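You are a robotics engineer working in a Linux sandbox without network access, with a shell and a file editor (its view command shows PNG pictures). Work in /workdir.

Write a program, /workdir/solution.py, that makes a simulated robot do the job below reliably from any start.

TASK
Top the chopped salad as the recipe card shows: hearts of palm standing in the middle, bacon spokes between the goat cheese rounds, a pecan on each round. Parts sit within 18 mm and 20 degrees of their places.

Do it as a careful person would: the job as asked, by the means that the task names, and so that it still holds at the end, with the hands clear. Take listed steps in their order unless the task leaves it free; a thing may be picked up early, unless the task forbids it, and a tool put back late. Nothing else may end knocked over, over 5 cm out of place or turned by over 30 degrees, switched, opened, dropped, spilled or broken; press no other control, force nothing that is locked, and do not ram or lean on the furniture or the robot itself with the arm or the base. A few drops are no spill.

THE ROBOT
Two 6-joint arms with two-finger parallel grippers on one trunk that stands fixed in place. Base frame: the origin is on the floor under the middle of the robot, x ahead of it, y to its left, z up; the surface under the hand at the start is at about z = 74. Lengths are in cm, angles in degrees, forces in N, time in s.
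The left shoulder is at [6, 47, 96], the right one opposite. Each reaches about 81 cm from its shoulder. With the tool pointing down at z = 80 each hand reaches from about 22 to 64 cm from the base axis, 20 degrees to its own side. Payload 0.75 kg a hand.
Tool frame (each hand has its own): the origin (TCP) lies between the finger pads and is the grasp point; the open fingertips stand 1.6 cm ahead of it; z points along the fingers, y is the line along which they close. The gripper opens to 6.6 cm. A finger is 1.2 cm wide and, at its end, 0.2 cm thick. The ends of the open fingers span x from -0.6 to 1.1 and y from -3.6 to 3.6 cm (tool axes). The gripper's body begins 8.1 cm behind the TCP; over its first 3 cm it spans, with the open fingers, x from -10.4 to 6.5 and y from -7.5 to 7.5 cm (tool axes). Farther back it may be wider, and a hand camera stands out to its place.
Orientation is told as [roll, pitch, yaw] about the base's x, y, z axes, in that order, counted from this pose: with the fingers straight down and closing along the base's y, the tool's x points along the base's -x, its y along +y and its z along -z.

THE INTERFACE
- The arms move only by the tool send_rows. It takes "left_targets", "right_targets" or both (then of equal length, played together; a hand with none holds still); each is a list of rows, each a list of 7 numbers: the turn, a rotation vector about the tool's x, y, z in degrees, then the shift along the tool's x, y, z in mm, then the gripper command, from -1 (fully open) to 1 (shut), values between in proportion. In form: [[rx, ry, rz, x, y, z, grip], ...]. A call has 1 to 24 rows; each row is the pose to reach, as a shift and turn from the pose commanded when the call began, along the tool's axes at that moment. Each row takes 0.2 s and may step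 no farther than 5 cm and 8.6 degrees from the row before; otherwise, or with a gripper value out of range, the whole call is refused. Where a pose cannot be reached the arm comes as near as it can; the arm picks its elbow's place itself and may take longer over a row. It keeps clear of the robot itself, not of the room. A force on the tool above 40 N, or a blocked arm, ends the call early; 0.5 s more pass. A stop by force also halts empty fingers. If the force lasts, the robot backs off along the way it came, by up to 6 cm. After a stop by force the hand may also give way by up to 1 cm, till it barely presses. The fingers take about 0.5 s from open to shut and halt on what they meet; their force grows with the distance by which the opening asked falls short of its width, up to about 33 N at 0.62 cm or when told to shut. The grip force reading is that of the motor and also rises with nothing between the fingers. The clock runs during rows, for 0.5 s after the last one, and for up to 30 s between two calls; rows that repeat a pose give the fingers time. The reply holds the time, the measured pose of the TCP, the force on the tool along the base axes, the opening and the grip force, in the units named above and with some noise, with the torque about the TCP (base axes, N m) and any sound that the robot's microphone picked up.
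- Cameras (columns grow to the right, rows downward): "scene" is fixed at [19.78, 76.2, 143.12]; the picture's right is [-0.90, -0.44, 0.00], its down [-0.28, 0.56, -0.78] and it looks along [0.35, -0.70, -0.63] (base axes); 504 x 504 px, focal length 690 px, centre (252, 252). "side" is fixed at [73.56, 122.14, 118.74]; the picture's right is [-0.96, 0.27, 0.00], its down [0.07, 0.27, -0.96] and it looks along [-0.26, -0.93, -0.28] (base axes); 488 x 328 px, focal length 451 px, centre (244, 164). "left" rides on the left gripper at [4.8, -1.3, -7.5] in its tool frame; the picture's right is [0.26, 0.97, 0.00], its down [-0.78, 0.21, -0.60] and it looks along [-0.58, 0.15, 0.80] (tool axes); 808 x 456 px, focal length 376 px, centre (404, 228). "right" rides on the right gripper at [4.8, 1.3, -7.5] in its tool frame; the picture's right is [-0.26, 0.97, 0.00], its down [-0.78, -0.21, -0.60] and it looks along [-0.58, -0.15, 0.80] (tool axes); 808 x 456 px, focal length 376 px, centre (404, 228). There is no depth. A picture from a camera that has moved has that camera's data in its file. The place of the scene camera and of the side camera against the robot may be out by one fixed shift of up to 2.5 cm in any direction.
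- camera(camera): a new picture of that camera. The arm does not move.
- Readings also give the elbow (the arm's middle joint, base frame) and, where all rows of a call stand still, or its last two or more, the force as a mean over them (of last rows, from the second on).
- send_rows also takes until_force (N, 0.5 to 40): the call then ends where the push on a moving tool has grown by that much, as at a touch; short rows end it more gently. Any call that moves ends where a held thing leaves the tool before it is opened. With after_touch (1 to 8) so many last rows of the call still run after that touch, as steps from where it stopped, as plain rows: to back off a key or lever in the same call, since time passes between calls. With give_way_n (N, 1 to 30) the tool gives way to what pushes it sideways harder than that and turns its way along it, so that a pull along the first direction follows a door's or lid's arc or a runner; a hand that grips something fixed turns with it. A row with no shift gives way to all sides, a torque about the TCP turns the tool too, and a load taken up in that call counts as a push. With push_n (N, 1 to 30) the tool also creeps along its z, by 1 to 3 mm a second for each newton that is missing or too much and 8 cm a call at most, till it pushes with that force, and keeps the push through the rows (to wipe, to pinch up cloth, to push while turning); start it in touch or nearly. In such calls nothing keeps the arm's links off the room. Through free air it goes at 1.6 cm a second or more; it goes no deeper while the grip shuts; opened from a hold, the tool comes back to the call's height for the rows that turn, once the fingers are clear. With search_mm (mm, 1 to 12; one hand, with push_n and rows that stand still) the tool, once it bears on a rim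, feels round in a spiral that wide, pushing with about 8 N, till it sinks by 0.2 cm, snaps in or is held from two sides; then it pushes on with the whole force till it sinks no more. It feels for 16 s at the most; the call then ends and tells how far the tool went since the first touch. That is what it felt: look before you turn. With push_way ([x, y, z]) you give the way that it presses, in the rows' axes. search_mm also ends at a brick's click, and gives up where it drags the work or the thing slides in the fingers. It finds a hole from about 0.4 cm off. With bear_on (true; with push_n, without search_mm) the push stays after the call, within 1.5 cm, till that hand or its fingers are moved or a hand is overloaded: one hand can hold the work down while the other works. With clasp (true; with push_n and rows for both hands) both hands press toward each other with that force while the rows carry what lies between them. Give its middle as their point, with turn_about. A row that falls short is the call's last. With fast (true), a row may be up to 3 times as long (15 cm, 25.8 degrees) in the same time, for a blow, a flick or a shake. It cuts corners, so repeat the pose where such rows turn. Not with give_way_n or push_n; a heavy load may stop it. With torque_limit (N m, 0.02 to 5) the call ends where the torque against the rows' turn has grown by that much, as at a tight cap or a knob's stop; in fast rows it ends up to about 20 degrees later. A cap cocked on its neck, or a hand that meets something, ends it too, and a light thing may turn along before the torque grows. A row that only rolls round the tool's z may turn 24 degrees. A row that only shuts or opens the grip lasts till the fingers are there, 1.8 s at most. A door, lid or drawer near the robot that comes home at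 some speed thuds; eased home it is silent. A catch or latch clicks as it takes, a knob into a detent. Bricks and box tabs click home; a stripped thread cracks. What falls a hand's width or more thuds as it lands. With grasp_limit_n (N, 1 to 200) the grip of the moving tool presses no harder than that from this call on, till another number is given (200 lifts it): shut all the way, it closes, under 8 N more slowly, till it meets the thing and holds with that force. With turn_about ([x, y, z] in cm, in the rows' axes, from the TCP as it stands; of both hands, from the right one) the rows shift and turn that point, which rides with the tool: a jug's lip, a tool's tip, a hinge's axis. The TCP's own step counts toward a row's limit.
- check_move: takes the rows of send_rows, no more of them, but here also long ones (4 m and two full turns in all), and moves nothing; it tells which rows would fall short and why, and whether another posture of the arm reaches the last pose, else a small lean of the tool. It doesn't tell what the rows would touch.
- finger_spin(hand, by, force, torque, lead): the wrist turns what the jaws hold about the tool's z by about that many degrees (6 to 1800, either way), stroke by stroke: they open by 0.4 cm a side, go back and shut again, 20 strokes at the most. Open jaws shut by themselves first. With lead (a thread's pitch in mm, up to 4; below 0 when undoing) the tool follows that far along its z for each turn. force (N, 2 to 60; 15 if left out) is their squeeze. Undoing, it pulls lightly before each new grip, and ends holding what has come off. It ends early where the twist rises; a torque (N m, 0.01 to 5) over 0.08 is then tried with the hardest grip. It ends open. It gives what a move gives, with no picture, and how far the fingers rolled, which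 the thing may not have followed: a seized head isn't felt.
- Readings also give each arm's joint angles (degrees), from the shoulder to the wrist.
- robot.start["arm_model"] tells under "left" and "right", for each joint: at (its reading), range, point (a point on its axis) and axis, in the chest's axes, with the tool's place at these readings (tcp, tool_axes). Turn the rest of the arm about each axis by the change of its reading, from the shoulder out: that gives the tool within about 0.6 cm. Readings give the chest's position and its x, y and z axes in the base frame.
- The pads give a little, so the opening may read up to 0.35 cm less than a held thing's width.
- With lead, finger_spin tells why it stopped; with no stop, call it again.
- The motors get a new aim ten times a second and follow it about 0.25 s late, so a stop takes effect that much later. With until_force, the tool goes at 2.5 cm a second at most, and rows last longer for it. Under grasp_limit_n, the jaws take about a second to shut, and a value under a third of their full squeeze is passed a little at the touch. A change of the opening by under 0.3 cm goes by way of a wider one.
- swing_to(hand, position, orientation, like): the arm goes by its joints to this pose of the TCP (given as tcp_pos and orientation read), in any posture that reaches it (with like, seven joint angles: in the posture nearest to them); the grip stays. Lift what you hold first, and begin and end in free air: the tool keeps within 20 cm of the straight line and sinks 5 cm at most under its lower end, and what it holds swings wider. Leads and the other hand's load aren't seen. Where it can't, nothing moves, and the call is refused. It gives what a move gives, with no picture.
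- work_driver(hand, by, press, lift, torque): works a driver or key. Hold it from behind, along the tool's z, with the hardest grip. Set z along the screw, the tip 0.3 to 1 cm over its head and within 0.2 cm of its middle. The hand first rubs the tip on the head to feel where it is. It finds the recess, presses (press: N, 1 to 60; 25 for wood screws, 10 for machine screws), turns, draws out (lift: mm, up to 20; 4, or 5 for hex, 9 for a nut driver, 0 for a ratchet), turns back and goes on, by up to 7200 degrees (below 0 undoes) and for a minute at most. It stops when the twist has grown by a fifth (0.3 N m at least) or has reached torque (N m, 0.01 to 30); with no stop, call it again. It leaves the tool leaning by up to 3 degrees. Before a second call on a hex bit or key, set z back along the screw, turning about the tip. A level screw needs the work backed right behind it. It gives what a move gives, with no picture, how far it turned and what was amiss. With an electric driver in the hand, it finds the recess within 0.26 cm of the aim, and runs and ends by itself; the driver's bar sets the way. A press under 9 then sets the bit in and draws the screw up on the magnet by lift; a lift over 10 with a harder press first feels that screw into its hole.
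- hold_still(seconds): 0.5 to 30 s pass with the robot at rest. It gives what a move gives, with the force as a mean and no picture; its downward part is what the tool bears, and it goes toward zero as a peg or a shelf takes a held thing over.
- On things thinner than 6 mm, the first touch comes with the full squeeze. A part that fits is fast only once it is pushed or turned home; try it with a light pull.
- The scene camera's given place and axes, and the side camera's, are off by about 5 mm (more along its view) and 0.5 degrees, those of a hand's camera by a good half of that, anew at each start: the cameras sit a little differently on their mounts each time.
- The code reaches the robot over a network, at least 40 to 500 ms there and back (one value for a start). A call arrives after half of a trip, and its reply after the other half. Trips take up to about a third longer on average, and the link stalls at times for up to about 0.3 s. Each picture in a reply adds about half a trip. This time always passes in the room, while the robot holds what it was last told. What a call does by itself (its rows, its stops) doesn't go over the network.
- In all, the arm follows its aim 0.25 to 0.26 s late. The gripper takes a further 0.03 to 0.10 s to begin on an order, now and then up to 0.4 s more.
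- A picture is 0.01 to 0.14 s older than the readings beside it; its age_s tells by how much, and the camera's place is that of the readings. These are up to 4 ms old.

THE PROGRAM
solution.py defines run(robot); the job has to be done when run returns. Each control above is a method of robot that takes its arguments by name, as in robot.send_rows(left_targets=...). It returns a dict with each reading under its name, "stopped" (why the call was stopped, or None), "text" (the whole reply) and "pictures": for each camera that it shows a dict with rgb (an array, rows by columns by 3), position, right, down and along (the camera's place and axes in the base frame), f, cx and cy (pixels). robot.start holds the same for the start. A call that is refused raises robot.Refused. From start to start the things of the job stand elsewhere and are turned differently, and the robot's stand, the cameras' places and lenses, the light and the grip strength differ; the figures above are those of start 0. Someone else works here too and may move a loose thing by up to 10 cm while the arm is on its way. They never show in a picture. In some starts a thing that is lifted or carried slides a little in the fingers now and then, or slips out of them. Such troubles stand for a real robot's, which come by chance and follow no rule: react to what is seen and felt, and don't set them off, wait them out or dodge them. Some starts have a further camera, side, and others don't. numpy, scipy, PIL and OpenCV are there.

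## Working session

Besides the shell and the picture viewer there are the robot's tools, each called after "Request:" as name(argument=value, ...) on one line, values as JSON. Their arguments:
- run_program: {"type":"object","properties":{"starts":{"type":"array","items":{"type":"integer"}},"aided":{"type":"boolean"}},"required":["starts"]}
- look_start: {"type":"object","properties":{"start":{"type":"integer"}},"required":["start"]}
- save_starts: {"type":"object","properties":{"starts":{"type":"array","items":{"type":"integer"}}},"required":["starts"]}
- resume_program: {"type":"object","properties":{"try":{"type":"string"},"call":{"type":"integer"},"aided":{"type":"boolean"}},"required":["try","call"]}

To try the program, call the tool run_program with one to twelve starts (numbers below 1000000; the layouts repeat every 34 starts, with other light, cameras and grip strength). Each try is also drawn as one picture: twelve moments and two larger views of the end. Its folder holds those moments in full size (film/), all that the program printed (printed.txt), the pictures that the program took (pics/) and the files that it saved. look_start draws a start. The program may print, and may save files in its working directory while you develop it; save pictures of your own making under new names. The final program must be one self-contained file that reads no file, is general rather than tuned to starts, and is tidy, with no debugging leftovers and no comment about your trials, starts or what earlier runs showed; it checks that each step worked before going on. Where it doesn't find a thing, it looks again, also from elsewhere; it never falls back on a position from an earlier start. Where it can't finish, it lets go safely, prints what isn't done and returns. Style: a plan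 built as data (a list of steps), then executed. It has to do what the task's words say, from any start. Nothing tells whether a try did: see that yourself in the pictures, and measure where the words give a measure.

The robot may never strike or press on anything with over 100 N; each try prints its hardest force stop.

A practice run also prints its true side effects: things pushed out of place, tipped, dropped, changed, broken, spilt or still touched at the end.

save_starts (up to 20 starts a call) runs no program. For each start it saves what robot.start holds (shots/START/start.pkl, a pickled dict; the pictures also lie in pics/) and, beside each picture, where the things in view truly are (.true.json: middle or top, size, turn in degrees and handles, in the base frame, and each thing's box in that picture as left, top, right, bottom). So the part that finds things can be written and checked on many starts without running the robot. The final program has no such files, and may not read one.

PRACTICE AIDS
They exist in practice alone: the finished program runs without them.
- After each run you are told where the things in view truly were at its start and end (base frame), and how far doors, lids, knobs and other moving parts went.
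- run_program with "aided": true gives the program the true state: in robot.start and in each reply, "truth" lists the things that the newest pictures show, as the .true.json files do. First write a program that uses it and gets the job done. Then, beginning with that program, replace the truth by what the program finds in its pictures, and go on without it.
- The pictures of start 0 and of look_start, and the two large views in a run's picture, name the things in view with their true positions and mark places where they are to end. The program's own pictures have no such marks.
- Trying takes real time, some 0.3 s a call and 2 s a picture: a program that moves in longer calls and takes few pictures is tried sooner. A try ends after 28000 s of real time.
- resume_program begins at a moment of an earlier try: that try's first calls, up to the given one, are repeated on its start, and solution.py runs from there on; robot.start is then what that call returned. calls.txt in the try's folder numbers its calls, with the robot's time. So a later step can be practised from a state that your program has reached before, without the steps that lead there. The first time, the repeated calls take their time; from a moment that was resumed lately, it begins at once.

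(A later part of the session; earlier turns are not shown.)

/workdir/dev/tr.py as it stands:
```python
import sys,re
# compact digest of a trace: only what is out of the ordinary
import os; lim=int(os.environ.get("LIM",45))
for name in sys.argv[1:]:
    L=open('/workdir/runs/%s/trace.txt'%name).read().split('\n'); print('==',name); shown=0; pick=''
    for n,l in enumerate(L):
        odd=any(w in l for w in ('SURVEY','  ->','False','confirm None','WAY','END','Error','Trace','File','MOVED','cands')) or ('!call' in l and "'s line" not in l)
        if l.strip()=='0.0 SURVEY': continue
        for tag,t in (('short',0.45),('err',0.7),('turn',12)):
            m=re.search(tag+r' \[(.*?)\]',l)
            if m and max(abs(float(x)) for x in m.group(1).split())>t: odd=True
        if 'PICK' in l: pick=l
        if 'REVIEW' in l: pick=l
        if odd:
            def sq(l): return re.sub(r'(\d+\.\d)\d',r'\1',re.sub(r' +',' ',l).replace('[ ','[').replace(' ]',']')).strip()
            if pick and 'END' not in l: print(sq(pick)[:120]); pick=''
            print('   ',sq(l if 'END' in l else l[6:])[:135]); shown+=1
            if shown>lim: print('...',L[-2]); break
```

```bash
cd /workdir && python3 dev/score.py $(cd runs; ls -d 022_*) ; LIM=14 python3 dev/tr.py $(cd runs; ls -d 022_*) | cut -c1-190
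```

```text
022_start100 OK  h 0/5/9 mm | b 4/3/2 mm 0/0/2 deg | g 5/3/5 mm | c 4/8/3 mm 2/2/1 deg
022_start101 OK  h 1/2/3 mm | b 4/4/2 mm 1/2/2 deg | g 1/5/1 mm | c 4/5/3 mm 3/2/1 deg
022_start68 OK  h 2/5/2 mm | b 3/4/4 mm 1/1/0 deg | g 3/1/3 mm | c 4/2/5 mm 1/3/4 deg
022_start72 OK  h 1/4/3 mm | b 1/1/5 mm 1/1/0 deg | g 4/4/1 mm | c 1/7/2 mm 10/0/4 deg
022_start75 OK  h 6/2/3 mm | b 4/3/2 mm 0/2/5 deg | g 1/2/1 mm | c 4/4/4 mm 0/8/2 deg
022_start76 OK  h 2/3/1 mm | b 2/1/1 mm 0/1/3 deg | g 0/2/5 mm | c 3/2/1 mm 1/2/1 deg
022_start94 OK  h 1/4/3 mm | b 4/2/9 mm 2/2/1 deg | g 3/2/3 mm | c 8/2/1 mm 4/1/1 deg
022_start95 OK  h 1/2/4 mm | b 4/3/2 mm 2/3/1 deg | g 3/1/7 mm | c 2/1/5 mm 7/0/1 deg
022_start96 OK  h 4/7/5 mm | b 4/2/5 mm 0/1/1 deg | g 4/2/2 mm | c 7/3/0 mm 4/3/2 deg
022_start97 OK  h 4/1/3 mm | b 2/2/2 mm 1/0/0 deg | g 0/1/2 mm | c 2/2/2 mm 3/3/1 deg
== 022_start100
289.2 REVIEW
    -> b[57.5 -23.0 75.3] t0 y15 q0.9 TRUE[57.1 -23.2 75.5] t0 y15
317.9 PICK call 154 right cost 2.0 b[57.5 -23.0 75.3] t0 y15 q0.9 => b[56.2 1.0 77.3] t0 y60 q0.0
    -> b[61.3 -39.3 74.9] t10 y-159 q0.9 TRUE[60.9 -39.5 75.1] t10 y-162
500.8 PICK call 253 right cost 1.3 g[32.9 0.1 74.7] t0 y3 q0.5 => g[59.7 -4.6 77.6] t0 y1 q0.0
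    !call 267 stopped in row 7 (right hand): the held thing left the tool; the commanded pose is now the measured one [2.2, 1.9, -0.4] w 2.
    cands g[32.5 0.3 74.6] t0 y2 q0.5 ; g[41.7 0.7 77.0] t0 y-24 q0.2
    -> g[32.5 0.3 74.6] t0 y2 q0.5 TRUE[32.5 0.4 74.8] t0 y19
540.6 PICK call 275 right cost 1.6 g[32.5 0.3 74.6] t0 y2 q0.5 => g[59.7 -4.6 77.6] t0 y1 q0.0
    !call 286 stopped in row 4 (right hand): the held thing left the tool; the commanded pose is now the measured one [-2.6, -2.6, -0.8] w 
    -> g[32.6 0.3 74.6] t0 y-8 q0.5 TRUE[32.5 0.3 74.8] t0 y52
    860.8 END cpu 109 pictures 94 calls 456
== 022_start101
290.4 PICK call 137 left cost 1.9 b[32.9 -9.1 74.5] t0 y-85 q0.9 => b[58.3 -0.4 77.3] t0 y-58 q0.0
    -> b[48.8 -16.5 75.2] t0 y-59 q0.9 TRUE[48.3 -16.7 75.5] t0 y-60
499.9 REVIEW
    -> g[65.3 29.6 75.7] t0 y-28 q0.7 TRUE[65.1 29.3 75.8] t0 y-1
    888.7 END cpu 157 pictures 89 calls 443
== 022_start68
    -> h[52.3 27.1 76.2] t0 y-43 q0.7 TRUE[53. 26.6 76.3] t0 y159
157.0 PICK call 75 left cost 0.9 h[34.8 15.6 75.1] t0 y-26 q0.6 => h[53.0 3.6 78.1] t0 y-119 q0.0
    confirm None TRUE[35.4 15.3 75.3] t0 y-135
    picked False w 6.6
    -> h[34.8 15.6 75.1] t0 y-30 q0.7 TRUE[35.4 15.3 75.3] t0 y-135
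389.2 PICK call 197 left cost 1.7 b[32.9 -0.3 74.5] t0 y29 q0.9 => b[57.3 11.3 77.3] t0 y60 q0.0
    -> b[50.0 -12.4 75.5] t0 y84 q0.9 TRUE[50.2 -13. 75.5] t0 y84
    892.6 END cpu 184 pictures 93 calls 463
== 022_start72
345.6 PICK call 168 left cost 5.8 b[33.1 -0.2 74.4] t0 y0 q0.9 => b[60.0 5.1 77.3] t0 y60 q0.0
    -> b[48.8 -42.2 74.9] t20 y10 q0.9 TRUE[48.1 -42.9 75.] t29 y10
415.3 PICK call 196 right cost 6.3 b[48.8 -42.2 74.9] t20 y10 q0.9 => b[60.2 -6.4 77.3] t0 y-58 q0.0
    -> b[61.2 -36.2 74.5] t0 y59 q0.9 TRUE[60.5 -37.1 74.5] t0 y57
    958.9 END cpu 188 pictures 92 calls 473
== 022_start75
83.0 PICK call 45 left cost 0.8 h[46.4 27.3 76.3] t0 y-27 q0.6 => h[52.7 0.9 78.1] t0 y-1 q0.0
    -> h[38.0 41.4 76.3] t0 y-12 q0.7 TRUE[38.1 41.3 76.3] t0 y-21
276.4 PICK call 125 right cost 2.0 b[31.4 -8.2 74.4] t0 y71 q0.9 => b[53.8 -4.8 77.3] t0 y-61 q0.0
    -> b[59.2 -44.0 75.5] t0 y172 q0.9 TRUE[58.7 -44.4 75.5] t0 y171
411.1 PICK call 175 left cost 1.6 b[31.8 -0.1 74.5] t0 y2 q0.9 => b[54.0 6.7 77.3] t0 y58 q0.0
    -> b[59.0 -24.2 75.5] t0 y-132 q0.9 TRUE[58.7 -24.6 75.5] t0 y-135
737.4 PICK call 331 right cost 0.5 p[49.4 -38.7 75.3] t0 y88 q1.0 => p[47.0 -4.6 78.8] t0 y-121 q0.0
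    -> p[50.3 -20.0 75.0] t52 y-9 q0.8 TRUE[50. -20.3 75.] t53 y171
    868.5 END cpu 140 pictures 83 calls 388
== 022_start76
174.2 PICK call 85 left cost 4.5 h[74.8 25.4 75.3] t0 y-31 q0.6 => h[53.6 3.1 78.1] t0 y88 q0.0
    confirm None TRUE[54. 3. 78.1] t0 y12
    placed False h[53.6 3.1 78.1] t0 y88 q0.0 err [0. 0. 0.] TRUE[54. 3. 78.1] t0 y12
    -> h[53.5 2.8 78.1] t0 y-26 q0.5 TRUE[54. 3. 78.1] t0 y12
294.2 PICK call 145 right cost 2.5 b[27.5 -18.0 74.4] t0 y-157 q0.9 => b[53.3 -5.7 77.3] t0 y-92 q0.0
    -> b[67.2 -18.8 74.4] t0 y-54 q0.9 TRUE[67.7 -18.6 74.5] t0 y-57
669.9 PICK call 329 left cost 0.7 p[33.1 -9.0 74.4] t0 y89 q1.0 => p[53.8 7.6 78.8] t0 y88 q0.0
    -> p[46.1 -16.6 75.1] t37 y63 q0.9 TRUE[46.6 -16.5 75.2] t38 y-119
    789.0 END cpu 149 pictures 83 calls 392
== 022_start94
286.9 REVIEW
    -> b[39.7 -21.9 74.9] t10 y22 q0.9 TRUE[39.7 -21.8 75.] t9 y22
334.9 PICK call 148 right cost 4.4 b[39.7 -21.9 74.9] t10 y22 q0.9 => b[58.0 -5.1 77.3] t0 y-55 q0.0
    placed True b[58.8 -4.9 77.2] t0 y-54 q0.9 err [0.8 0.1 -0.0] TRUE[58.6 -4.5 77.3] t0 y-55
432.9 PICK call 188 left cost 3.4 b[33.0 -8.8 74.5] t0 y150 q0.9 => b[57.2 6.4 77.3] t0 y63 q0.0
    confirm None TRUE[27.1 -6.8 74.5] t1 y148
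    picked False w 6.5
    -> b[27.0 -6.8 74.3] t0 y148 q0.9 TRUE[27. -6.7 74.5] t0 y148
772.6 PICK call 340 right cost 5.0 p[46.2 -28.7 75.3] t0 y-5 q0.9 => p[60.8 0.8 78.8] t0 y4 q0.0
    ease [45.9 -28.6 75.1] lean37 slack 2.9 short [-1.2 0.5 -0.2] calls 1 aim-pose [-0.1 0.3 1.4] sup 14.1
    picked False w 3.9
    -> p[45.4 -28.9 75.3] t0 y174 q1.0 TRUE[45.5 -28.7 75.5] t0 y-5
821.9 PICK call 355 right cost 5.1 p[46.2 -21.5 75.3] t0 y6 q0.9 => p[60.8 0.8 78.8] t0 y4 q0.0
    placed True p[60.6 1.5 78.8] t0 y7 q0.9 err [-0.1 0.7 -0.0] TRUE[60.5 1.9 78.9] t0 y8
    1013.5 END cpu 187 pictures 91 calls 448
== 022_start95
201.9 PICK call 88 left cost 0.8 h[67.8 46.2 75.3] t0 y-34 q0.7 => h[56.2 6.6 78.1] t0 y119 q0.0
    picked False w 4.2
    cands h[59.4 49.6 75.1] t0 y-30 q0.7 ; h[58.7 35.0 77.2] t89 y77 q0.3
    -> h[59.4 49.6 75.1] t0 y-30 q0.7 TRUE[59.8 49.6 75.3] t0 y-87
288.1 PICK call 131 left cost 5.3 b[35.2 -5.5 74.3] t0 y-52 q0.9 => b[60.6 -1. 77.3] t0 y-59 q0.0
    ease [60.9 -1.3 78.3] lean46 slack 0.8 short [0.3 -0.2 0.5] calls 7 aim-pose [0.0 -0.0 0.0] sup -2.1
    906.2 END cpu 150 pictures 81 calls 414
== 022_start96
    -> h[44.7 27.6 76.3] t0 y-29 q0.7 TRUE[45.2 27.7 76.3] t0 y34
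    931.2 END cpu 160 pictures 86 calls 447
== 022_start97
274.9 PICK call 124 left cost 1.6 b[29.5 -3.0 74.3] t0 y-102 q0.8 => b[56.1 -0.8 77.3] t0 y-63 q0.0
    -> b[55.6 -30.3 75.4] t0 y40 q0.9 TRUE[56. -29. 75.5] t0 y42
507.2 PICK call 220 left cost 0.3 b[32.9 -0.0 74.5] t0 y30 q0.9 => b[46.4 5.4 77.3] t0 y176 q0.0
    confirm None TRUE[29.8 -1.7 74.6] t2 y24
    picked False w 6.6
    cands b[25.8 -7.0 74.3] t0 y6 q0.9 ; b[32.3 0.7 74.4] t0 y-7 q0.0
    -> b[25.8 -7.0 74.3] t0 y6 q0.9 TRUE[25.6 -6.5 74.5] t0 y6
579.4 PICK call 258 left cost 1.0 g[57.3 45.0 75.4] t21 y-41 q0.6 => g[59.7 4.7 77.6] t0 y-3 q0.0
    ease [60.0 4.4 77.3] lean37 slack 3.2 short [-0.0 0.1 -0.5] calls 3 aim-pose [0.0 0.1 -0.5] sup 5.3
    967.3 END cpu 167 pictures 90 calls 455
```

```bash
cd /workdir && awk '$1>=455 && $1<=640' runs/022_start100/trace.txt | cut -c1-215 | head -60
```

```text
 456.8 h[51.77 -2.8  78.17] t0 y-24 q0.64 ; h[51.54 -7.14 78.13] t0 y-26 q0.62 ; h[54.95 -4.77 78.03] t0 y-11 q0.63 ; b[46.29 -4.92 77.33] t0 y-179 q0.92 ; b[56.1   0.68 77.37] t0 y60 q0.93 ; b[ 56.4  -10.73  77.32]
 456.8 PICK call 231 left cost 3.8 g[55.7  24.47 75.85] t0 y-24 q0.85 => g[33.   0.  74.8] t0 y0 q0.00
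 472.6   confirm g[55.72 24.45 75.84] t0 y-22 q0.91  TRUE[55.9 24.1 75.8] t0 y33
 478.2   ease [55.72 24.45 75.19] lean0 slack 4.4 short [-0.04 -0.   -0.14] calls 3 aim-pose [ 0.35  0.1  -0.17] sup 1.7
 482.8   grip calls 3 slid [-0.23  0.16 -0.16] sup -0.4 g 10.0
 482.8   picked True w 3.7
 487.6   hold unseen w 3.7 shift [0. 0. 0.] turn [0. 0. 0.]
 494.4   ease [33.    0.   74.25] lean0 slack 4.8 short [ 0.05 -0.03  0.07] calls 5 aim-pose [-0.16 -0.41  0.17] sup -1.8
 500.8   confirm g[32.95  0.11 74.79] t0 y3 q0.53  TRUE[33.   0.1 74.8] t0 y26
 500.8   placed True g[32.95  0.11 74.79] t0 y3 q0.53 err [-0.05  0.11 -0.01]  TRUE[33.   0.1 74.8] t0 y26
 500.8 PICK call 253 right cost 1.3 g[32.95  0.11 74.79] t0 y3 q0.53 => g[59.7  -4.68 77.6 ] t0 y1 q0.00
 510.9   confirm g[33.07  0.23 74.69] t0 y6 q0.55  TRUE[33.   0.1 74.8] t0 y26
 518.1   ease [33.07  0.57 74.87] lean38 slack 13.2 short [-0.28 -0.16 -0.09] calls 6 aim-pose [-0.76  0.33 -0.61] sup 4.6
 522.5   grip calls 3 slid [-0.6   0.14  0.02] sup 0.5 g 10.2
 522.5   picked True w 3.77
 525.9    !call 267 stopped in row 7 (right hand): the held thing left the tool; the commanded pose is now the measured one [2.2, 1.9, -0.4] w 2.0 ['stopped in row 7 (right hand): the held thing left the tool; the c
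 528.2   grip calls 2 slid [-0.04  0.03  0.  ] sup 2.1 g 6.9
 528.2 AGAIN call 269 g[34.43  0.61 74.8 ] t0 y6 q0.55
 540.6   study g[34.43  0.61 74.8 ] t0 y6 q0.55 -> g[32.57  0.36 74.61] t0 y2 q0.53  TRUE[32.5  0.4 74.8] t0 y19
 540.6   cands g[32.57  0.36 74.61] t0 y2 q0.53 ; g[41.79  0.7  77.03] t0 y-24 q0.28
 540.6   -> g[32.57  0.36 74.61] t0 y2 q0.53 TRUE[32.5  0.4 74.8] t0 y19
 540.6 PICK call 275 right cost 1.6 g[32.57  0.36 74.61] t0 y2 q0.53 => g[59.7  -4.68 77.6 ] t0 y1 q0.00
 548.1   confirm g[32.42  0.49 74.63] t0 y-1 q0.54  TRUE[32.5  0.4 74.8] t0 y19
 554.5   ease [32.19  0.64 74.37] lean29 slack 3.7 short [-0.17 -0.23 -0.07] calls 5 aim-pose [-0.19 -0.21 -0.31] sup 9.7
 559.0   grip calls 3 slid [-0.37 -0.32  0.28] sup -0.1 g 10.2
 559.0   picked True w 3.7
 561.3    !call 286 stopped in row 4 (right hand): the held thing left the tool; the commanded pose is now the measured one [-2.6, -2.6, -0.8] w 1.65 ['stopped in row 4 (right hand): the held thing left the tool; th
 563.7   grip calls 2 slid [ 0.01 -0.01  0.  ] sup -0.0 g 12.3
 563.7 AGAIN call 288 g[32.02  0.56 74.8 ] t0 y-1 q0.54
 576.2   study g[32.02  0.56 74.8 ] t0 y-1 q0.54 -> g[32.66  0.32 74.65] t0 y-8 q0.55  TRUE[32.5  0.3 74.8] t0 y52
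 576.2   -> g[32.66  0.32 74.65] t0 y-8 q0.55 TRUE[32.5  0.3 74.8] t0 y52
 576.2 PICK call 294 right cost 1.5 g[32.66  0.32 74.65] t0 y-8 q0.55 => g[59.7  -4.68 77.6 ] t0 y1 q0.00
 584.5   confirm g[32.44  0.5  74.59] t0 y-9 q0.50  TRUE[32.5  0.3 74.8] t0 y52
 588.9   ease [32.48  0.77 74.37] lean29 slack 13.0 short [ 0.06  0.05 -0.08] calls 3 aim-pose [-0.04  0.25 -0.49] sup 1.2
 592.7   grip calls 2 slid [-0.03  0.34  0.02] sup 0.7 g 9.8
 592.7   picked True w 3.7
 597.5   hold  w 3.7 shift [-0.08 -0.07  0.05] turn [ 0.   -0.    0.51]
 602.9   ease [59.82 -4.53 77.3 ] lean29 slack 1.1 short [ 0.02  0.02 -0.  ] calls 4 aim-pose [ 0.14 -0.35 -0.74] sup 1.7
 610.5   confirm g[59.52 -4.97 77.47] t0 y1 q0.81  TRUE[59.3 -5.3 77.6] t0 y4
 610.5   placed True g[59.52 -4.97 77.47] t0 y1 q0.81 err [-0.18 -0.29 -0.13]  TRUE[59.3 -5.3 77.6] t0 y4
 610.5 PICK call 313 left cost 0.5 g[56.62 14.44 75.81] t0 y-17 q0.81 => g[49.55  0.94 77.6 ] t0 y120 q0.00
 619.1   confirm g[56.6  14.46 75.74] t0 y-16 q0.68  TRUE[56.7 14.1 75.8] t0 y-59
 623.3   ease [56.81 14.46 75.31] lean22 slack 5.3 short [0.02 0.07 0.09] calls 3 aim-pose [ 0.76 -0.1   0.63] sup -0.4
 627.1   grip calls 2 slid [ 0.08  0.04 -0.03] sup 1.9 g 10.1
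 627.1   picked True w 3.67
 631.1   hold  w 3.67 shift [-0.05  0.03  0.09] turn [ 0.   -0.   -0.19]
 635.9   ease [49.65  0.85 77.3 ] lean22 slack 3.4 short [0.02 0.02 0.04] calls 3 aim-pose [-0.19  0.02 -0.51] sup 2.1
```

Request:
run_program(starts=[80,82,87,92,93,98,73,88,71,74,86,89], aided=true)

```text
start 80: the program ran to its end; ended at 1005 s after 473 calls; force stops 0; side effects: none; picture: runs/023_start80/film.png
truly, at the start (base frame, cm): salad plate middle [56.4, 4.8, 75.4], turned -91.0 degrees; heart of palm piece middle [66.8, 38.6, 75.3], turned -157.0 degrees; heart of palm piece middle [36.5, 40.3, 75.3], turned 71.0 degrees; heart of palm piece middle [38.9, 38.1, 75.2], turned -90.0 degrees; bacon strip middle [37.9, -23.3, 74.5], turned -93.0 degrees; bacon strip middle [72.8, -27.0, 74.5], turned 148.0 degrees; bacon strip middle [30.8, -26.5, 74.5], turned -124.0 degrees; goat cheese round middle [56.1, 42.9, 75.8], turned -86.0 degrees; goat cheese round middle [54.8, 32.1, 75.8], turned -3.0 degrees; goat cheese round middle [56.9, 23.5, 75.8], turned -108.0 degrees; candied pecan middle [45.9, -15.2, 75.5], turned 8.0 degrees; candied pecan middle [46.0, -22.4, 75.5], turned -4.0 degrees; candied pecan middle [46.1, -29.6, 75.5], turned 4.0 degrees; white prep board middle [50.7, -22.3, 74.5], turned -89.0 degrees; maple prep board middle [50.8, 32.0, 74.5], turned -88.0 degrees
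truly, at the end (base frame, cm): salad plate middle [56.4, 4.8, 75.4], turned -91.0 degrees; heart of palm piece middle [58.5, 4.7, 78.1], turned 146.0 degrees; heart of palm piece middle [55.2, 2.7, 78.1], turned -74.0 degrees; heart of palm piece middle [55.2, 6.6, 78.1], turned -133.0 degrees; bacon strip middle [60.0, 10.2, 77.3], turned 60.0 degrees; bacon strip middle [49.8, 4.9, 77.3], turned -173.0 degrees; bacon strip middle [59.7, -1.2, 77.3], turned -58.0 degrees; goat cheese round middle [53.1, 10.4, 77.6], turned -162.0 degrees; goat cheese round middle [52.9, -1.1, 77.6], turned 11.0 degrees; goat cheese round middle [62.8, 4.8, 77.6], turned -44.0 degrees; candied pecan middle [52.9, -1.5, 78.9], turned 59.0 degrees; candied pecan middle [53.1, 10.6, 78.9], turned -57.0 degrees; candied pecan middle [62.8, 4.6, 78.9], turned 175.0 degrees; maple prep board middle [50.1, 32.1, 74.5], turned -91.0 degrees; white prep board middle [50.8, -22.3, 74.5], turned -90.0 degrees
The salad is topped.

start 82: the program ran to its end; ended at 1057 s after 514 calls; force stops 0; side effects: none; picture: runs/023_start82/film.png
truly, at the start (base frame, cm): salad plate middle [54.5, 5.0, 75.4], turned -90.0 degrees; heart of palm piece middle [39.6, 25.0, 75.3], turned 6.0 degrees; heart of palm piece middle [31.3, 10.1, 75.3], turned -6.0 degrees; heart of palm piece middle [70.1, 40.0, 75.3], turned 48.0 degrees; bacon strip middle [66.9, -24.2, 75.5], turned -35.0 degrees; bacon strip middle [62.5, -15.5, 75.5], turned -1.0 degrees; bacon strip middle [60.1, -26.5, 75.5], turned 99.0 degrees; goat cheese round middle [55.0, 40.7, 75.8], turned 7.0 degrees; goat cheese round middle [54.0, 28.7, 75.8], turned 48.0 degrees; goat cheese round middle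 [53.0, 21.6, 75.7], turned -78.0 degrees; candied pecan middle [53.3, -14.6, 75.1], turned -150.0 degrees; candied pecan middle [53.3, -21.3, 75.5], turned 144.0 degrees; candied pecan middle [57.3, -33.5, 75.5], turned 20.0 degrees; maple prep board middle [51.0, 33.5, 74.5], turned -90.0 degrees
truly, at the end (base frame, cm): salad plate middle [54.5, 5.0, 75.4], turned -90.0 degrees; heart of palm piece middle [52.9, 3.5, 78.1], turned -20.0 degrees; heart of palm piece middle [56.3, 4.9, 78.1], turned 144.0 degrees; heart of palm piece middle [53.0, 6.9, 78.1], turned -23.0 degrees; bacon strip middle [47.9, 4.9, 77.3], turned 179.0 degrees; bacon strip middle [57.9, 10.8, 77.3], turned 60.0 degrees; bacon strip middle [57.8, -0.9, 77.3], turned -61.0 degrees; goat cheese round middle [51.2, 10.6, 77.6], turned 11.0 degrees; goat cheese round middle [51.1, -0.9, 77.6], turned -41.0 degrees; goat cheese round middle [61.1, 5.0, 77.6], turned -15.0 degrees; candied pecan middle [51.2, 10.6, 78.9], turned 121.0 degrees; candied pecan middle [51.1, -0.6, 78.9], turned -123.0 degrees; candied pecan middle [60.8, 6.1, 78.9], turned -178.0 degrees; maple prep board middle [51.0, 33.5, 74.5], turned -90.0 degrees; white prep board middle [59.9, -25.3, 74.5], turned -72.0 degrees
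The salad is topped.

start 87: the program ran to its end; ended at 711 s after 343 calls; force stops 0; side effects: none; picture: runs/023_start87/film.png
truly, at the start (base frame, cm): salad plate middle [44.1, 4.9, 75.4], turned -1.0 degrees; heart of palm piece middle [40.2, 21.8, 75.3], turned -35.0 degrees; heart of palm piece middle [49.3, 43.9, 76.3], turned -45.0 degrees; heart of palm piece middle [64.3, 9.2, 75.3], turned -136.0 degrees; bacon strip middle [60.1, -26.0, 75.5], turned 75.0 degrees; bacon strip middle [57.9, -39.1, 75.0], turned -55.0 degrees; bacon strip middle [36.5, -18.4, 74.5], turned 151.0 degrees; goat cheese round middle [52.2, 48.9, 75.4], turned -86.0 degrees; goat cheese round middle [50.9, 31.9, 75.8], turned 73.0 degrees; goat cheese round middle [50.7, 25.8, 75.8], turned 4.0 degrees; candied pecan middle [57.3, -15.2, 75.5], turned 22.0 degrees; candied pecan middle [53.8, -20.0, 75.5], turned 162.0 degrees; candied pecan middle [51.9, -26.9, 75.5], turned -178.0 degrees; maple prep board middle [46.7, 37.0, 74.5], turned -98.0 degrees
truly, at the end (base frame, cm): salad plate middle [44.2, 4.9, 75.4], turned -1.0 degrees; heart of palm piece middle [46.9, 3.3, 78.1], turned 0.0 degrees; heart of palm piece middle [42.8, 3.7, 78.1], turned -57.0 degrees; heart of palm piece middle [44.1, 7.0, 78.1], turned 155.0 degrees; bacon strip middle [49.9, 8.4, 77.3], turned 29.0 degrees; bacon strip middle [38.3, 8.6, 77.3], turned 151.0 degrees; bacon strip middle [44.1, -1.4, 77.3], turned -90.0 degrees; goat cheese round middle [44.3, 11.3, 77.6], turned -119.0 degrees; goat cheese round middle [38.5, 1.4, 77.6], turned 66.0 degrees; goat cheese round middle [49.8, 1.1, 77.6], turned 61.0 degrees; candied pecan middle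 [49.6, 1.6, 78.9], turned -31.0 degrees; candied pecan middle [38.4, 1.7, 78.9], turned -148.0 degrees; candied pecan middle [44.1, 11.8, 78.9], turned -86.0 degrees; maple prep board middle [46.7, 37.0, 74.5], turned -99.0 degrees; white prep board middle [57.8, -23.9, 74.5], turned -108.0 degrees
The salad is topped.

start 92: the program ran to its end; ended at 953 s after 430 calls; force stops 0; side effects: none; picture: runs/023_start92/film.png
truly, at the start (base frame, cm): salad plate middle [51.8, 4.1, 75.4], turned -90.0 degrees; heart of palm piece middle [63.9, 21.2, 75.3], turned -93.0 degrees; heart of palm piece middle [37.9, 46.2, 75.3], turned -156.0 degrees; heart of palm piece middle [28.7, 22.8, 75.3], turned -84.0 degrees; bacon strip middle [35.4, -30.4, 74.5], turned 145.0 degrees; bacon strip middle [57.3, -39.6, 74.5], turned 11.0 degrees; bacon strip middle [70.1, -25.1, 74.5], turned -91.0 degrees; goat cheese round middle [55.0, 40.7, 75.8], turned 7.0 degrees; goat cheese round middle [55.0, 33.5, 75.8], turned -5.0 degrees; goat cheese round middle [54.0, 23.1, 75.8], turned 115.0 degrees; candied pecan middle [48.0, -13.5, 75.5], turned -98.0 degrees; candied pecan middle [48.3, -23.4, 75.5], turned -109.0 degrees; candied pecan middle [48.6, -31.2, 75.5], turned -29.0 degrees; white prep board middle [51.5, -23.4, 74.5], turned -89.0 degrees; maple prep board middle [51.0, 33.5, 74.5], turned -90.0 degrees
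truly, at the end (base frame, cm): salad plate middle [51.8, 4.1, 75.4], turned -90.0 degrees; heart of palm piece middle [53.8, 4.4, 78.1], turned -108.0 degrees; heart of palm piece middle [51.0, 6.0, 78.1], turned 101.0 degrees; heart of palm piece middle [50.9, 2.3, 78.1], turned 22.0 degrees; bacon strip middle [55.3, 10.0, 77.3], turned 60.0 degrees; bacon strip middle [55.3, -1.5, 77.3], turned -62.0 degrees; bacon strip middle [44.5, 4.4, 77.3], turned 180.0 degrees; goat cheese round middle [48.7, 9.9, 77.6], turned 27.0 degrees; goat cheese round middle [48.7, -1.6, 77.6], turned -119.0 degrees; goat cheese round middle [58.5, 4.3, 77.6], turned 179.0 degrees; candied pecan middle [47.9, -1.9, 78.9], turned -121.0 degrees; candied pecan middle [48.5, 10.1, 78.9], turned 122.0 degrees; candied pecan middle [58.6, 4.4, 78.9], turned 0.0 degrees; maple prep board middle [51.0, 33.5, 74.5], turned -90.0 degrees; white prep board middle [51.4, -23.3, 74.5], turned -89.0 degrees
The salad is topped.

start 93: the program ran to its end; ended at 843 s after 355 calls; force stops 0; side effects: none; picture: runs/023_start93/film.png
truly, at the start (base frame, cm): salad plate middle [41.8, 5.1, 75.4], turned -7.0 degrees; heart of palm piece middle [34.7, 26.9, 75.3], turned 99.0 degrees; heart of palm piece middle [62.5, 21.5, 75.3], turned 125.0 degrees; heart of palm piece middle [61.4, 13.7, 75.3], turned 95.0 degrees; bacon strip middle [67.3, -23.5, 74.5], turned -122.0 degrees; bacon strip middle [34.7, -22.2, 74.5], turned -87.0 degrees; bacon strip middle [57.4, -36.5, 75.2], turned 61.0 degrees; goat cheese round middle [59.4, 43.1, 75.8], turned 134.0 degrees; goat cheese round middle [58.4, 36.9, 75.8], turned -6.0 degrees; goat cheese round middle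 [58.3, 29.7, 75.8], turned 2.0 degrees; candied pecan middle [46.3, -16.3, 75.5], turned 7.0 degrees; candied pecan middle [47.2, -24.5, 75.5], turned -118.0 degrees; candied pecan middle [47.4, -32.4, 75.5], turned -41.0 degrees; white prep board middle [51.0, -23.5, 74.5], turned -90.0 degrees; maple prep board middle [54.4, 37.0, 74.5], turned -91.0 degrees
truly, at the end (base frame, cm): salad plate middle [41.8, 5.1, 75.4], turned -7.0 degrees; heart of palm piece middle [43.1, 4.2, 78.1], turned 153.0 degrees; heart of palm piece middle [39.9, 4.3, 78.1], turned 133.0 degrees; heart of palm piece middle [41.9, 7.2, 78.1], turned 5.0 degrees; bacon strip middle [36.1, 9.2, 77.3], turned 143.0 degrees; bacon strip middle [41.0, -1.3, 77.3], turned -98.0 degrees; bacon strip middle [47.8, 8.1, 77.3], turned 24.0 degrees; goat cheese round middle [42.2, 12.1, 77.6], turned 133.0 degrees; goat cheese round middle [35.5, 2.4, 77.6], turned -9.0 degrees; goat cheese round middle [47.0, 1.3, 77.6], turned 43.0 degrees; candied pecan middle [47.0, 1.3, 78.9], turned 151.0 degrees; candied pecan middle [35.6, 2.6, 78.9], turned -157.0 degrees; candied pecan middle [41.4, 12.3, 78.9], turned 87.0 degrees; maple prep board middle [54.4, 37.0, 74.5], turned -91.0 degrees; white prep board middle [51.2, -23.4, 74.5], turned -90.0 degrees
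The salad is topped.

start 98: the program ran to its end; ended at 998 s after 456 calls; force stops 0; side effects: none; picture: runs/023_start98/film.png
truly, at the start (base frame, cm): salad plate middle [55.7, 5.5, 75.4], turned -88.0 degrees; heart of palm piece middle [26.2, 43.0, 75.2], turned -93.0 degrees; heart of palm piece middle [63.5, 37.5, 75.3], turned -116.0 degrees; heart of palm piece middle [28.8, 23.4, 75.2], turned -75.0 degrees; bacon strip middle [69.7, -22.1, 74.5], turned 66.0 degrees; bacon strip middle [30.3, -8.5, 74.5], turned 77.0 degrees; bacon strip middle [29.4, -19.7, 74.5], turned 110.0 degrees; goat cheese round middle [41.9, 44.7, 75.8], turned -11.0 degrees; goat cheese round middle [43.2, 34.2, 75.8], turned 3.0 degrees; goat cheese round middle [44.9, 27.9, 75.8], turned 133.0 degrees; candied pecan middle [46.3, -16.3, 75.5], turned 7.0 degrees; candied pecan middle [46.3, -23.5, 75.5], turned -5.0 degrees; candied pecan middle [46.3, -30.7, 75.5], turned 3.0 degrees; white prep board middle [51.0, -23.5, 74.5], turned -90.0 degrees; maple prep board middle [39.2, 33.7, 74.5], turned -82.0 degrees
truly, at the end (base frame, cm): salad plate middle [55.7, 5.5, 75.4], turned -88.0 degrees; heart of palm piece middle [54.5, 7.4, 78.1], turned -132.0 degrees; heart of palm piece middle [57.7, 5.6, 78.1], turned -133.0 degrees; heart of palm piece middle [54.2, 3.5, 78.1], turned -34.0 degrees; bacon strip middle [48.8, 5.5, 77.3], turned -178.0 degrees; bacon strip middle [59.0, -0.2, 77.3], turned -59.0 degrees; bacon strip middle [59.1, 11.4, 77.3], turned 60.0 degrees; goat cheese round middle [52.2, 11.5, 77.6], turned 14.0 degrees; goat cheese round middle [62.3, 5.6, 77.6], turned 91.0 degrees; goat cheese round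 middle [52.5, -0.5, 77.6], turned 29.0 degrees; candied pecan middle [62.3, 5.4, 78.9], turned 179.0 degrees; candied pecan middle [52.2, -0.2, 78.9], turned 63.0 degrees; candied pecan middle [52.1, 11.3, 78.9], turned -57.0 degrees; maple prep board middle [39.3, 33.7, 74.5], turned -82.0 degrees; white prep board middle [51.1, -23.4, 74.5], turned -90.0 degrees
The salad is topped.

start 73: the program ran to its end; ended at 840 s after 441 calls; force stops 0; side effects: none; picture: runs/023_start73/film.png
truly, at the start (base frame, cm): salad plate middle [58.3, -4.4, 75.4], turned -92.0 degrees; heart of palm piece middle [57.6, 36.5, 75.3], turned -80.0 degrees; heart of palm piece middle [34.9, 21.8, 76.3], turned -144.0 degrees; heart of palm piece middle [63.9, 32.6, 75.3], turned -59.0 degrees; bacon strip middle [36.9, 1.2, 74.5], turned -13.0 degrees; bacon strip middle [55.3, -52.4, 74.5], turned 32.0 degrees; bacon strip middle [63.9, -23.3, 74.5], turned 67.0 degrees; goat cheese round middle [49.0, 31.9, 75.8], turned -2.0 degrees; goat cheese round middle [47.8, 24.8, 75.8], turned -14.0 degrees; goat cheese round middle [46.7, 17.7, 75.8], turned -6.0 degrees; candied pecan middle [42.1, -22.9, 75.4], turned 96.0 degrees; candied pecan middle [43.7, -32.6, 75.5], turned 103.0 degrees; candied pecan middle [41.8, -41.9, 75.5], turned 1.0 degrees; maple prep board middle [43.9, 25.5, 74.5], turned -99.0 degrees; white prep board middle [46.8, -34.8, 74.5], turned -92.0 degrees
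truly, at the end (base frame, cm): salad plate middle [58.3, -4.4, 75.4], turned -92.0 degrees; heart of palm piece middle [60.3, -4.4, 78.1], turned -119.0 degrees; heart of palm piece middle [57.2, -2.4, 78.1], turned 116.0 degrees; heart of palm piece middle [57.0, -6.3, 78.1], turned -67.0 degrees; bacon strip middle [51.5, -4.1, 77.3], turned -180.0 degrees; bacon strip middle [61.0, -10.2, 77.3], turned -58.0 degrees; bacon strip middle [62.1, 1.6, 77.3], turned 57.0 degrees; goat cheese round middle [54.8, -10.1, 77.6], turned 5.0 degrees; goat cheese round middle [64.8, -4.7, 77.6], turned -78.0 degrees; goat cheese round middle [55.0, 1.4, 77.6], turned 113.0 degrees; candied pecan middle [65.2, -4.5, 78.9], turned 2.0 degrees; candied pecan middle [54.1, -10.5, 78.9], turned 58.0 degrees; candied pecan middle [54.5, 1.4, 78.9], turned 105.0 degrees; white prep board middle [46.8, -34.9, 74.5], turned -92.0 degrees; maple prep board middle [43.8, 25.6, 74.5], turned -99.0 degrees
The salad is topped.

start 88: the program ran to its end; ended at 695 s after 346 calls; force stops 0; side effects: none; picture: runs/023_start88/film.png
truly, at the start (base frame, cm): salad plate middle [44.1, -4.9, 75.4], turned -172.0 degrees; heart of palm piece middle [40.9, 15.2, 76.3], turned -72.0 degrees; heart of palm piece middle [67.9, 29.9, 75.3], turned -73.0 degrees; heart of palm piece middle [62.8, 25.9, 75.3], turned 69.0 degrees; bacon strip middle [32.4, -44.0, 74.5], turned -149.0 degrees; bacon strip middle [53.2, -43.2, 75.5], turned 9.0 degrees; bacon strip middle [66.3, -26.3, 75.2], turned -8.0 degrees; goat cheese round middle [47.7, 39.0, 75.8], turned 68.0 degrees; goat cheese round middle [48.3, 27.7, 75.8], turned 8.0 degrees; goat cheese round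 middle [50.0, 20.7, 75.8], turned 16.0 degrees; candied pecan middle [51.2, -26.7, 75.5], turned -9.0 degrees; candied pecan middle [49.8, -31.9, 75.5], turned -61.0 degrees; candied pecan middle [47.3, -40.6, 75.5], turned -13.0 degrees; maple prep board middle [44.4, 26.8, 74.5], turned -77.0 degrees; white prep board middle [53.7, -34.9, 74.5], turned -106.0 degrees
truly, at the end (base frame, cm): salad plate middle [44.1, -4.9, 75.4], turned -172.0 degrees; heart of palm piece middle [45.5, -3.5, 78.1], turned -119.0 degrees; heart of palm piece middle [44.1, -6.8, 78.1], turned -166.0 degrees; heart of palm piece middle [41.8, -3.9, 78.1], turned 121.0 degrees; bacon strip middle [50.2, -7.6, 77.3], turned -23.0 degrees; bacon strip middle [42.9, 1.5, 77.3], turned 100.0 degrees; bacon strip middle [38.9, -9.1, 77.3], turned -143.0 degrees; goat cheese round middle [44.8, -11.6, 77.6], turned -100.0 degrees; goat cheese round middle [37.8, -2.5, 77.6], turned -33.0 degrees; goat cheese round middle [49.1, -0.9, 77.6], turned 162.0 degrees; candied pecan middle [49.1, -1.1, 78.9], turned -142.0 degrees; candied pecan middle [37.8, -2.4, 78.9], turned -22.0 degrees; candied pecan middle [44.9, -11.8, 78.9], turned -83.0 degrees; maple prep board middle [44.4, 26.8, 74.5], turned -77.0 degrees; white prep board middle [54.0, -34.9, 74.5], turned -105.0 degrees
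The salad is topped.

start 71: the program ran to its end; ended at 916 s after 432 calls; force stops 0; side effects: none; picture: runs/023_start71/film.png
truly, at the start (base frame, cm): salad plate middle [58.5, 5.3, 75.4], turned -90.0 degrees; heart of palm piece middle [41.9, 34.4, 76.3], turned 92.0 degrees; heart of palm piece middle [59.6, 31.8, 75.3], turned 29.0 degrees; heart of palm piece middle [33.1, 44.3, 75.2], turned 68.0 degrees; bacon strip middle [58.7, -14.9, 75.5], turned 126.0 degrees; bacon strip middle [68.3, -13.2, 74.5], turned -93.0 degrees; bacon strip middle [55.9, -42.6, 74.5], turned 101.0 degrees; goat cheese round middle [49.7, 45.4, 75.4], turned 9.0 degrees; goat cheese round middle [48.6, 36.5, 75.8], turned 45.0 degrees; goat cheese round middle [44.4, 26.1, 75.8], turned 120.0 degrees; candied pecan middle [46.3, -16.3, 75.5], turned 7.0 degrees; candied pecan middle [46.3, -23.5, 75.5], turned -5.0 degrees; candied pecan middle [47.9, -31.0, 75.5], turned 30.0 degrees; maple prep board middle [41.8, 34.5, 74.5], turned -107.0 degrees; white prep board middle [51.0, -23.5, 74.5], turned -90.0 degrees
truly, at the end (base frame, cm): salad plate middle [58.5, 5.3, 75.4], turned -90.0 degrees; heart of palm piece middle [57.4, 3.6, 78.1], turned -174.0 degrees; heart of palm piece middle [60.5, 5.5, 78.1], turned 42.0 degrees; heart of palm piece middle [57.2, 7.0, 78.1], turned -26.0 degrees; bacon strip middle [62.0, 10.8, 77.3], turned 59.0 degrees; bacon strip middle [51.5, 5.7, 77.3], turned -176.0 degrees; bacon strip middle [62.1, -0.8, 77.3], turned -65.0 degrees; goat cheese round middle [65.1, 5.1, 77.6], turned -45.0 degrees; goat cheese round middle [54.9, 11.1, 77.6], turned 75.0 degrees; goat cheese round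 middle [55.0, -0.4, 77.6], turned 136.0 degrees; candied pecan middle [54.9, 11.1, 78.9], turned -57.0 degrees; candied pecan middle [55.0, -0.3, 78.9], turned -118.0 degrees; candied pecan middle [65.0, 5.1, 78.9], turned 179.0 degrees; maple prep board middle [41.8, 34.5, 74.5], turned -107.0 degrees; white prep board middle [51.1, -23.4, 74.5], turned -90.0 degrees
The salad is topped.

start 74: the program ran to its end; ended at 915 s after 434 calls; force stops 0; side effects: none; picture: runs/023_start74/film.png
truly, at the start (base frame, cm): salad plate middle [58.5, -6.7, 75.4], turned -91.0 degrees; heart of palm piece middle [69.8, 27.2, 75.3], turned -34.0 degrees; heart of palm piece middle [60.7, 20.8, 75.3], turned 44.0 degrees; heart of palm piece middle [33.4, 35.4, 75.2], turned -177.0 degrees; bacon strip middle [29.9, -38.6, 74.5], turned -106.0 degrees; bacon strip middle [53.2, -25.2, 75.5], turned -167.0 degrees; bacon strip middle [64.5, -42.3, 74.5], turned -168.0 degrees; goat cheese round middle [43.7, 29.0, 75.8], turned 13.0 degrees; goat cheese round middle [44.5, 21.9, 75.8], turned 1.0 degrees; goat cheese round middle [45.2, 14.7, 75.8], turned 9.0 degrees; candied pecan middle [45.4, -26.8, 75.5], turned 8.0 degrees; candied pecan middle [44.4, -35.0, 75.5], turned -40.0 degrees; candied pecan middle [45.7, -41.2, 75.5], turned 4.0 degrees; white prep board middle [50.3, -34.0, 74.5], turned -89.0 degrees; maple prep board middle [40.5, 21.4, 74.5], turned -84.0 degrees
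truly, at the end (base frame, cm): salad plate middle [58.5, -6.6, 75.4], turned -91.0 degrees; heart of palm piece middle [57.3, -8.3, 78.1], turned 171.0 degrees; heart of palm piece middle [57.4, -4.9, 78.1], turned -21.0 degrees; heart of palm piece middle [60.2, -7.0, 78.1], turned -177.0 degrees; bacon strip middle [61.6, -1.1, 77.3], turned 58.0 degrees; bacon strip middle [61.5, -12.5, 77.3], turned -66.0 degrees; bacon strip middle [51.5, -6.6, 77.3], turned 178.0 degrees; goat cheese round middle [54.6, -12.5, 77.6], turned -47.0 degrees; goat cheese round middle [55.3, -0.9, 77.6], turned -51.0 degrees; goat cheese round middle [64.9, -7.0, 77.6], turned -55.0 degrees; candied pecan middle [64.8, -6.9, 78.9], turned 0.0 degrees; candied pecan middle [54.4, -12.8, 78.9], turned -121.0 degrees; maple prep board middle [40.5, 21.5, 74.5], turned -84.0 degrees; white prep board middle [50.3, -34.0, 74.5], turned -89.0 degrees
The salad is topped.

start 86: the program ran to its end; ended at 874 s after 418 calls; force stops 0; side effects: none; picture: runs/023_start86/film.png
truly, at the start (base frame, cm): salad plate middle [53.5, -5.6, 75.4], turned -90.0 degrees; heart of palm piece middle [53.0, 35.7, 75.2], turned 174.0 degrees; heart of palm piece middle [66.2, 13.8, 75.3], turned 20.0 degrees; heart of palm piece middle [36.5, 31.4, 75.3], turned -173.0 degrees; bacon strip middle [54.6, -30.3, 75.0], turned -33.0 degrees; bacon strip middle [47.4, -50.1, 75.1], turned -79.0 degrees; bacon strip middle [74.4, -31.0, 74.5], turned 31.0 degrees; goat cheese round middle [54.5, 28.5, 75.8], turned 4.0 degrees; goat cheese round middle [54.2, 21.4, 75.8], turned -8.0 degrees; goat cheese round middle [53.8, 14.2, 75.8], turned 0.0 degrees; candied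 pecan middle [38.4, -30.4, 75.5], turned 16.0 degrees; candied pecan middle [40.6, -39.3, 75.5], turned 88.0 degrees; candied pecan middle [40.7, -44.6, 75.5], turned 12.0 degrees; maple prep board middle [50.2, 21.5, 74.5], turned -93.0 degrees; white prep board middle [44.2, -36.8, 74.5], turned -81.0 degrees
truly, at the end (base frame, cm): salad plate middle [53.5, -5.6, 75.4], turned -90.0 degrees; heart of palm piece middle [55.5, -5.8, 78.1], turned -22.0 degrees; heart of palm piece middle [52.1, -7.8, 78.1], turned 89.0 degrees; heart of palm piece middle [52.8, -3.7, 78.1], turned 91.0 degrees; bacon strip middle [57.1, -11.5, 77.3], turned -61.0 degrees; bacon strip middle [56.9, 0.2, 77.3], turned 58.0 degrees; bacon strip middle [46.7, -5.8, 77.3], turned 179.0 degrees; goat cheese round middle [60.4, -5.5, 77.6], turned -56.0 degrees; goat cheese round middle [50.0, -11.1, 77.6], turned 34.0 degrees; goat cheese round middle [49.9, 0.1, 77.6], turned -60.0 degrees; candied pecan middle [60.6, -5.6, 78.9], turned -179.0 degrees; candied pecan middle [50.5, 0.3, 78.9], turned 125.0 degrees; candied pecan middle [50.2, -11.2, 78.9], turned 62.0 degrees; white prep board middle [44.2, -36.8, 74.5], turned -81.0 degrees; maple prep board middle [50.2, 21.5, 74.5], turned -93.0 degrees
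The salad is topped.

start 89: the program ran to its end; ended at 1107 s after 448 calls; force stops 0; side effects: none; picture: runs/023_start89/film.png
truly, at the start (base frame, cm): salad plate middle [54.4, 3.6, 75.4], turned -90.0 degrees; heart of palm piece middle [33.7, 23.7, 75.3], turned -18.0 degrees; heart of palm piece middle [69.2, 29.9, 75.2], turned -81.0 degrees; heart of palm piece middle [50.7, 23.3, 76.3], turned 135.0 degrees; bacon strip middle [56.4, -17.2, 75.5], turned 18.0 degrees; bacon strip middle [37.0, -1.5, 74.5], turned -111.0 degrees; bacon strip middle [65.8, -41.3, 74.5], turned -72.0 degrees; goat cheese round middle [59.6, 54.2, 74.8], turned -98.0 degrees; goat cheese round middle [61.2, 33.2, 75.8], turned 3.0 degrees; goat cheese round middle [62.1, 26.1, 75.8], turned 11.0 degrees; candied pecan middle [43.7, -15.9, 75.5], turned 5.0 degrees; candied pecan middle [44.1, -23.8, 75.5], turned -86.0 degrees; candied pecan middle [44.9, -30.7, 75.5], turned -76.0 degrees; white prep board middle [48.3, -23.2, 74.5], turned -92.0 degrees; maple prep board middle [57.2, 32.7, 74.5], turned -82.0 degrees
truly, at the end (base frame, cm): salad plate middle [54.4, 3.6, 75.4], turned -90.0 degrees; heart of palm piece middle [53.3, 1.9, 78.1], turned -87.0 degrees; heart of palm piece middle [53.2, 5.5, 78.1], turned -28.0 degrees; heart of palm piece middle [56.3, 3.7, 78.1], turned 73.0 degrees; bacon strip middle [57.7, 9.2, 77.3], turned 59.0 degrees; bacon strip middle [57.8, -2.0, 77.3], turned -60.0 degrees; bacon strip middle [47.7, 3.8, 77.3], turned -180.0 degrees; goat cheese round middle [51.0, 9.6, 77.6], turned -77.0 degrees; goat cheese round middle [50.9, -2.2, 77.6], turned -93.0 degrees; goat cheese round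 middle [60.9, 4.0, 77.6], turned -38.0 degrees; candied pecan middle [60.7, 4.7, 78.9], turned -177.0 degrees; candied pecan middle [50.4, -2.6, 78.9], turned 62.0 degrees; candied pecan middle [51.0, 9.5, 78.9], turned -58.0 degrees; white prep board middle [48.5, -23.0, 74.5], turned -92.0 degrees; maple prep board middle [57.1, 32.8, 74.5], turned -83.0 degrees
The salad is topped.
```

```bash
cd /workdir && python3 dev/score.py $(cd runs; ls -d 023_*) ; grep -hE "held thing|False|None|GO |WAY|MOVED|Trace" runs/023_*/trace.txt | wc -l; for r in runs/023_*; do echo $r $(grep -c "held thing" $r/trace.txt) $(grep -c "picked False" $r/trace.txt) $(grep -c "placed False" $r/trace.txt) $(grep -c SURVEY $r/trace.txt) $(grep -c "PICK" $r/trace.txt); done; tail -4 runs/023_start74/trace.txt | cut -c1-600
```

```text
023_start71 OK  h 2/3/1 mm | b 3/5/4 mm 1/4/5 deg | g 2/3/2 mm | c 3/3/3 mm 1/3/2 deg
023_start73 OK  h 1/4/4 mm | b 4/1/4 mm 1/2/4 deg | g 2/2/1 mm | c 2/7/8 mm 4/13/0 deg
023_start74 OK  h 4/2/2 mm | b 4/4/2 mm 1/1/5 deg | g 4/2/5 mm | c 4/1/8 mm 1/0/0 deg
023_start80 OK  h 2/3/5 mm | b 4/1/2 mm 1/8/3 deg | g 3/3/2 mm | c 3/1/6 mm 4/4/0 deg
023_start82 OK  h 2/6/7 mm | b 1/1/1 mm 0/1/1 deg | g 1/2/1 mm | c 12/2/2 mm 2/1/3 deg
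023_start86 OK  h 2/3/7 mm | b 1/2/3 mm 2/1/1 deg | g 2/3/3 mm | c 4/4/2 mm 1/5/2 deg
023_start87 OK  h 2/4/12 mm | b 3/4/3 mm 2/1/0 deg | g 3/3/4 mm | c 3/1/4 mm 5/3/0 deg
023_start88 OK  h 3/2/6 mm | b 2/3/1 mm 1/2/1 deg | g 2/3/1 mm | c 3/4/1 mm 1/0/0 deg
023_start89 OK  h 1/3/1 mm | b 2/2/2 mm 1/0/0 deg | g 4/2/2 mm | c 12/1/8 mm 3/2/2 deg
023_start92 OK  h 3/3/1 mm | b 2/7/2 mm 0/0/2 deg | g 2/3/3 mm | c 3/2/6 mm 0/2/1 deg
023_start93 OK  h 2/1/4 mm | b 4/2/4 mm 0/1/1 deg | g 5/2/3 mm | c 13/1/3 mm 4/0/8 deg
023_start98 OK  h 1/3/7 mm | b 3/3/2 mm 2/0/1 deg | g 2/3/1 mm | c 3/1/4 mm 3/1/1 deg
9
runs/023_start71 0 0 0 1 16
runs/023_start73 0 0 0 1 16
runs/023_start74 0 0 1 1 16
runs/023_start80 1 2 0 1 18
runs/023_start82 1 2 0 1 19
runs/023_start86 0 0 0 1 16
runs/023_start87 0 0 0 1 12
runs/023_start88 0 0 0 1 12
runs/023_start89 0 0 0 1 16
runs/023_start92 0 0 0 1 16
runs/023_start93 0 0 0 1 13
runs/023_start98 0 0 0 1 17
 885.4   placed True p[ 54.32 -12.76  78.85] t0 y-122 q0.99 err [-0.4  -0.31  0.  ]  TRUE[ 54.4 -12.8  78.9] t0 y-121
 885.4 REVIEW
 900.1 g[55.2  -0.86 77.45] t0 y-22 q0.83 ; g[ 54.58 -12.52  77.47] t0 y-23 q0.69 ; g[64.96 -6.95 77.52] t0 y-29 q0.59 ; h[57.21 -8.27 78.19] t0 y-20 q0.57 ; h[57.27 -4.88 78.13] t0 y-12 q0.63 ; b[51.5  -6.57 77.27] t0 y178 q0.86 ; b[ 61.43 -12.48  77.33] t0 y-63 q0.94 ; b[61.55 -1.16 77.19] t0 y57 q0.90 ; p[64.77 -6.92 78.83] t0 y-1 q0.97 ; p[ 54.34 -12.82  78.74] t0 y60 q0.99 ; p[55.09 -0.65 78.84] t0 y120 q0.97 ; h[60.2  -6.92 78.04] t0 y-45 q0.66
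 914.7 END cpu 131 pictures 83 calls 434
```

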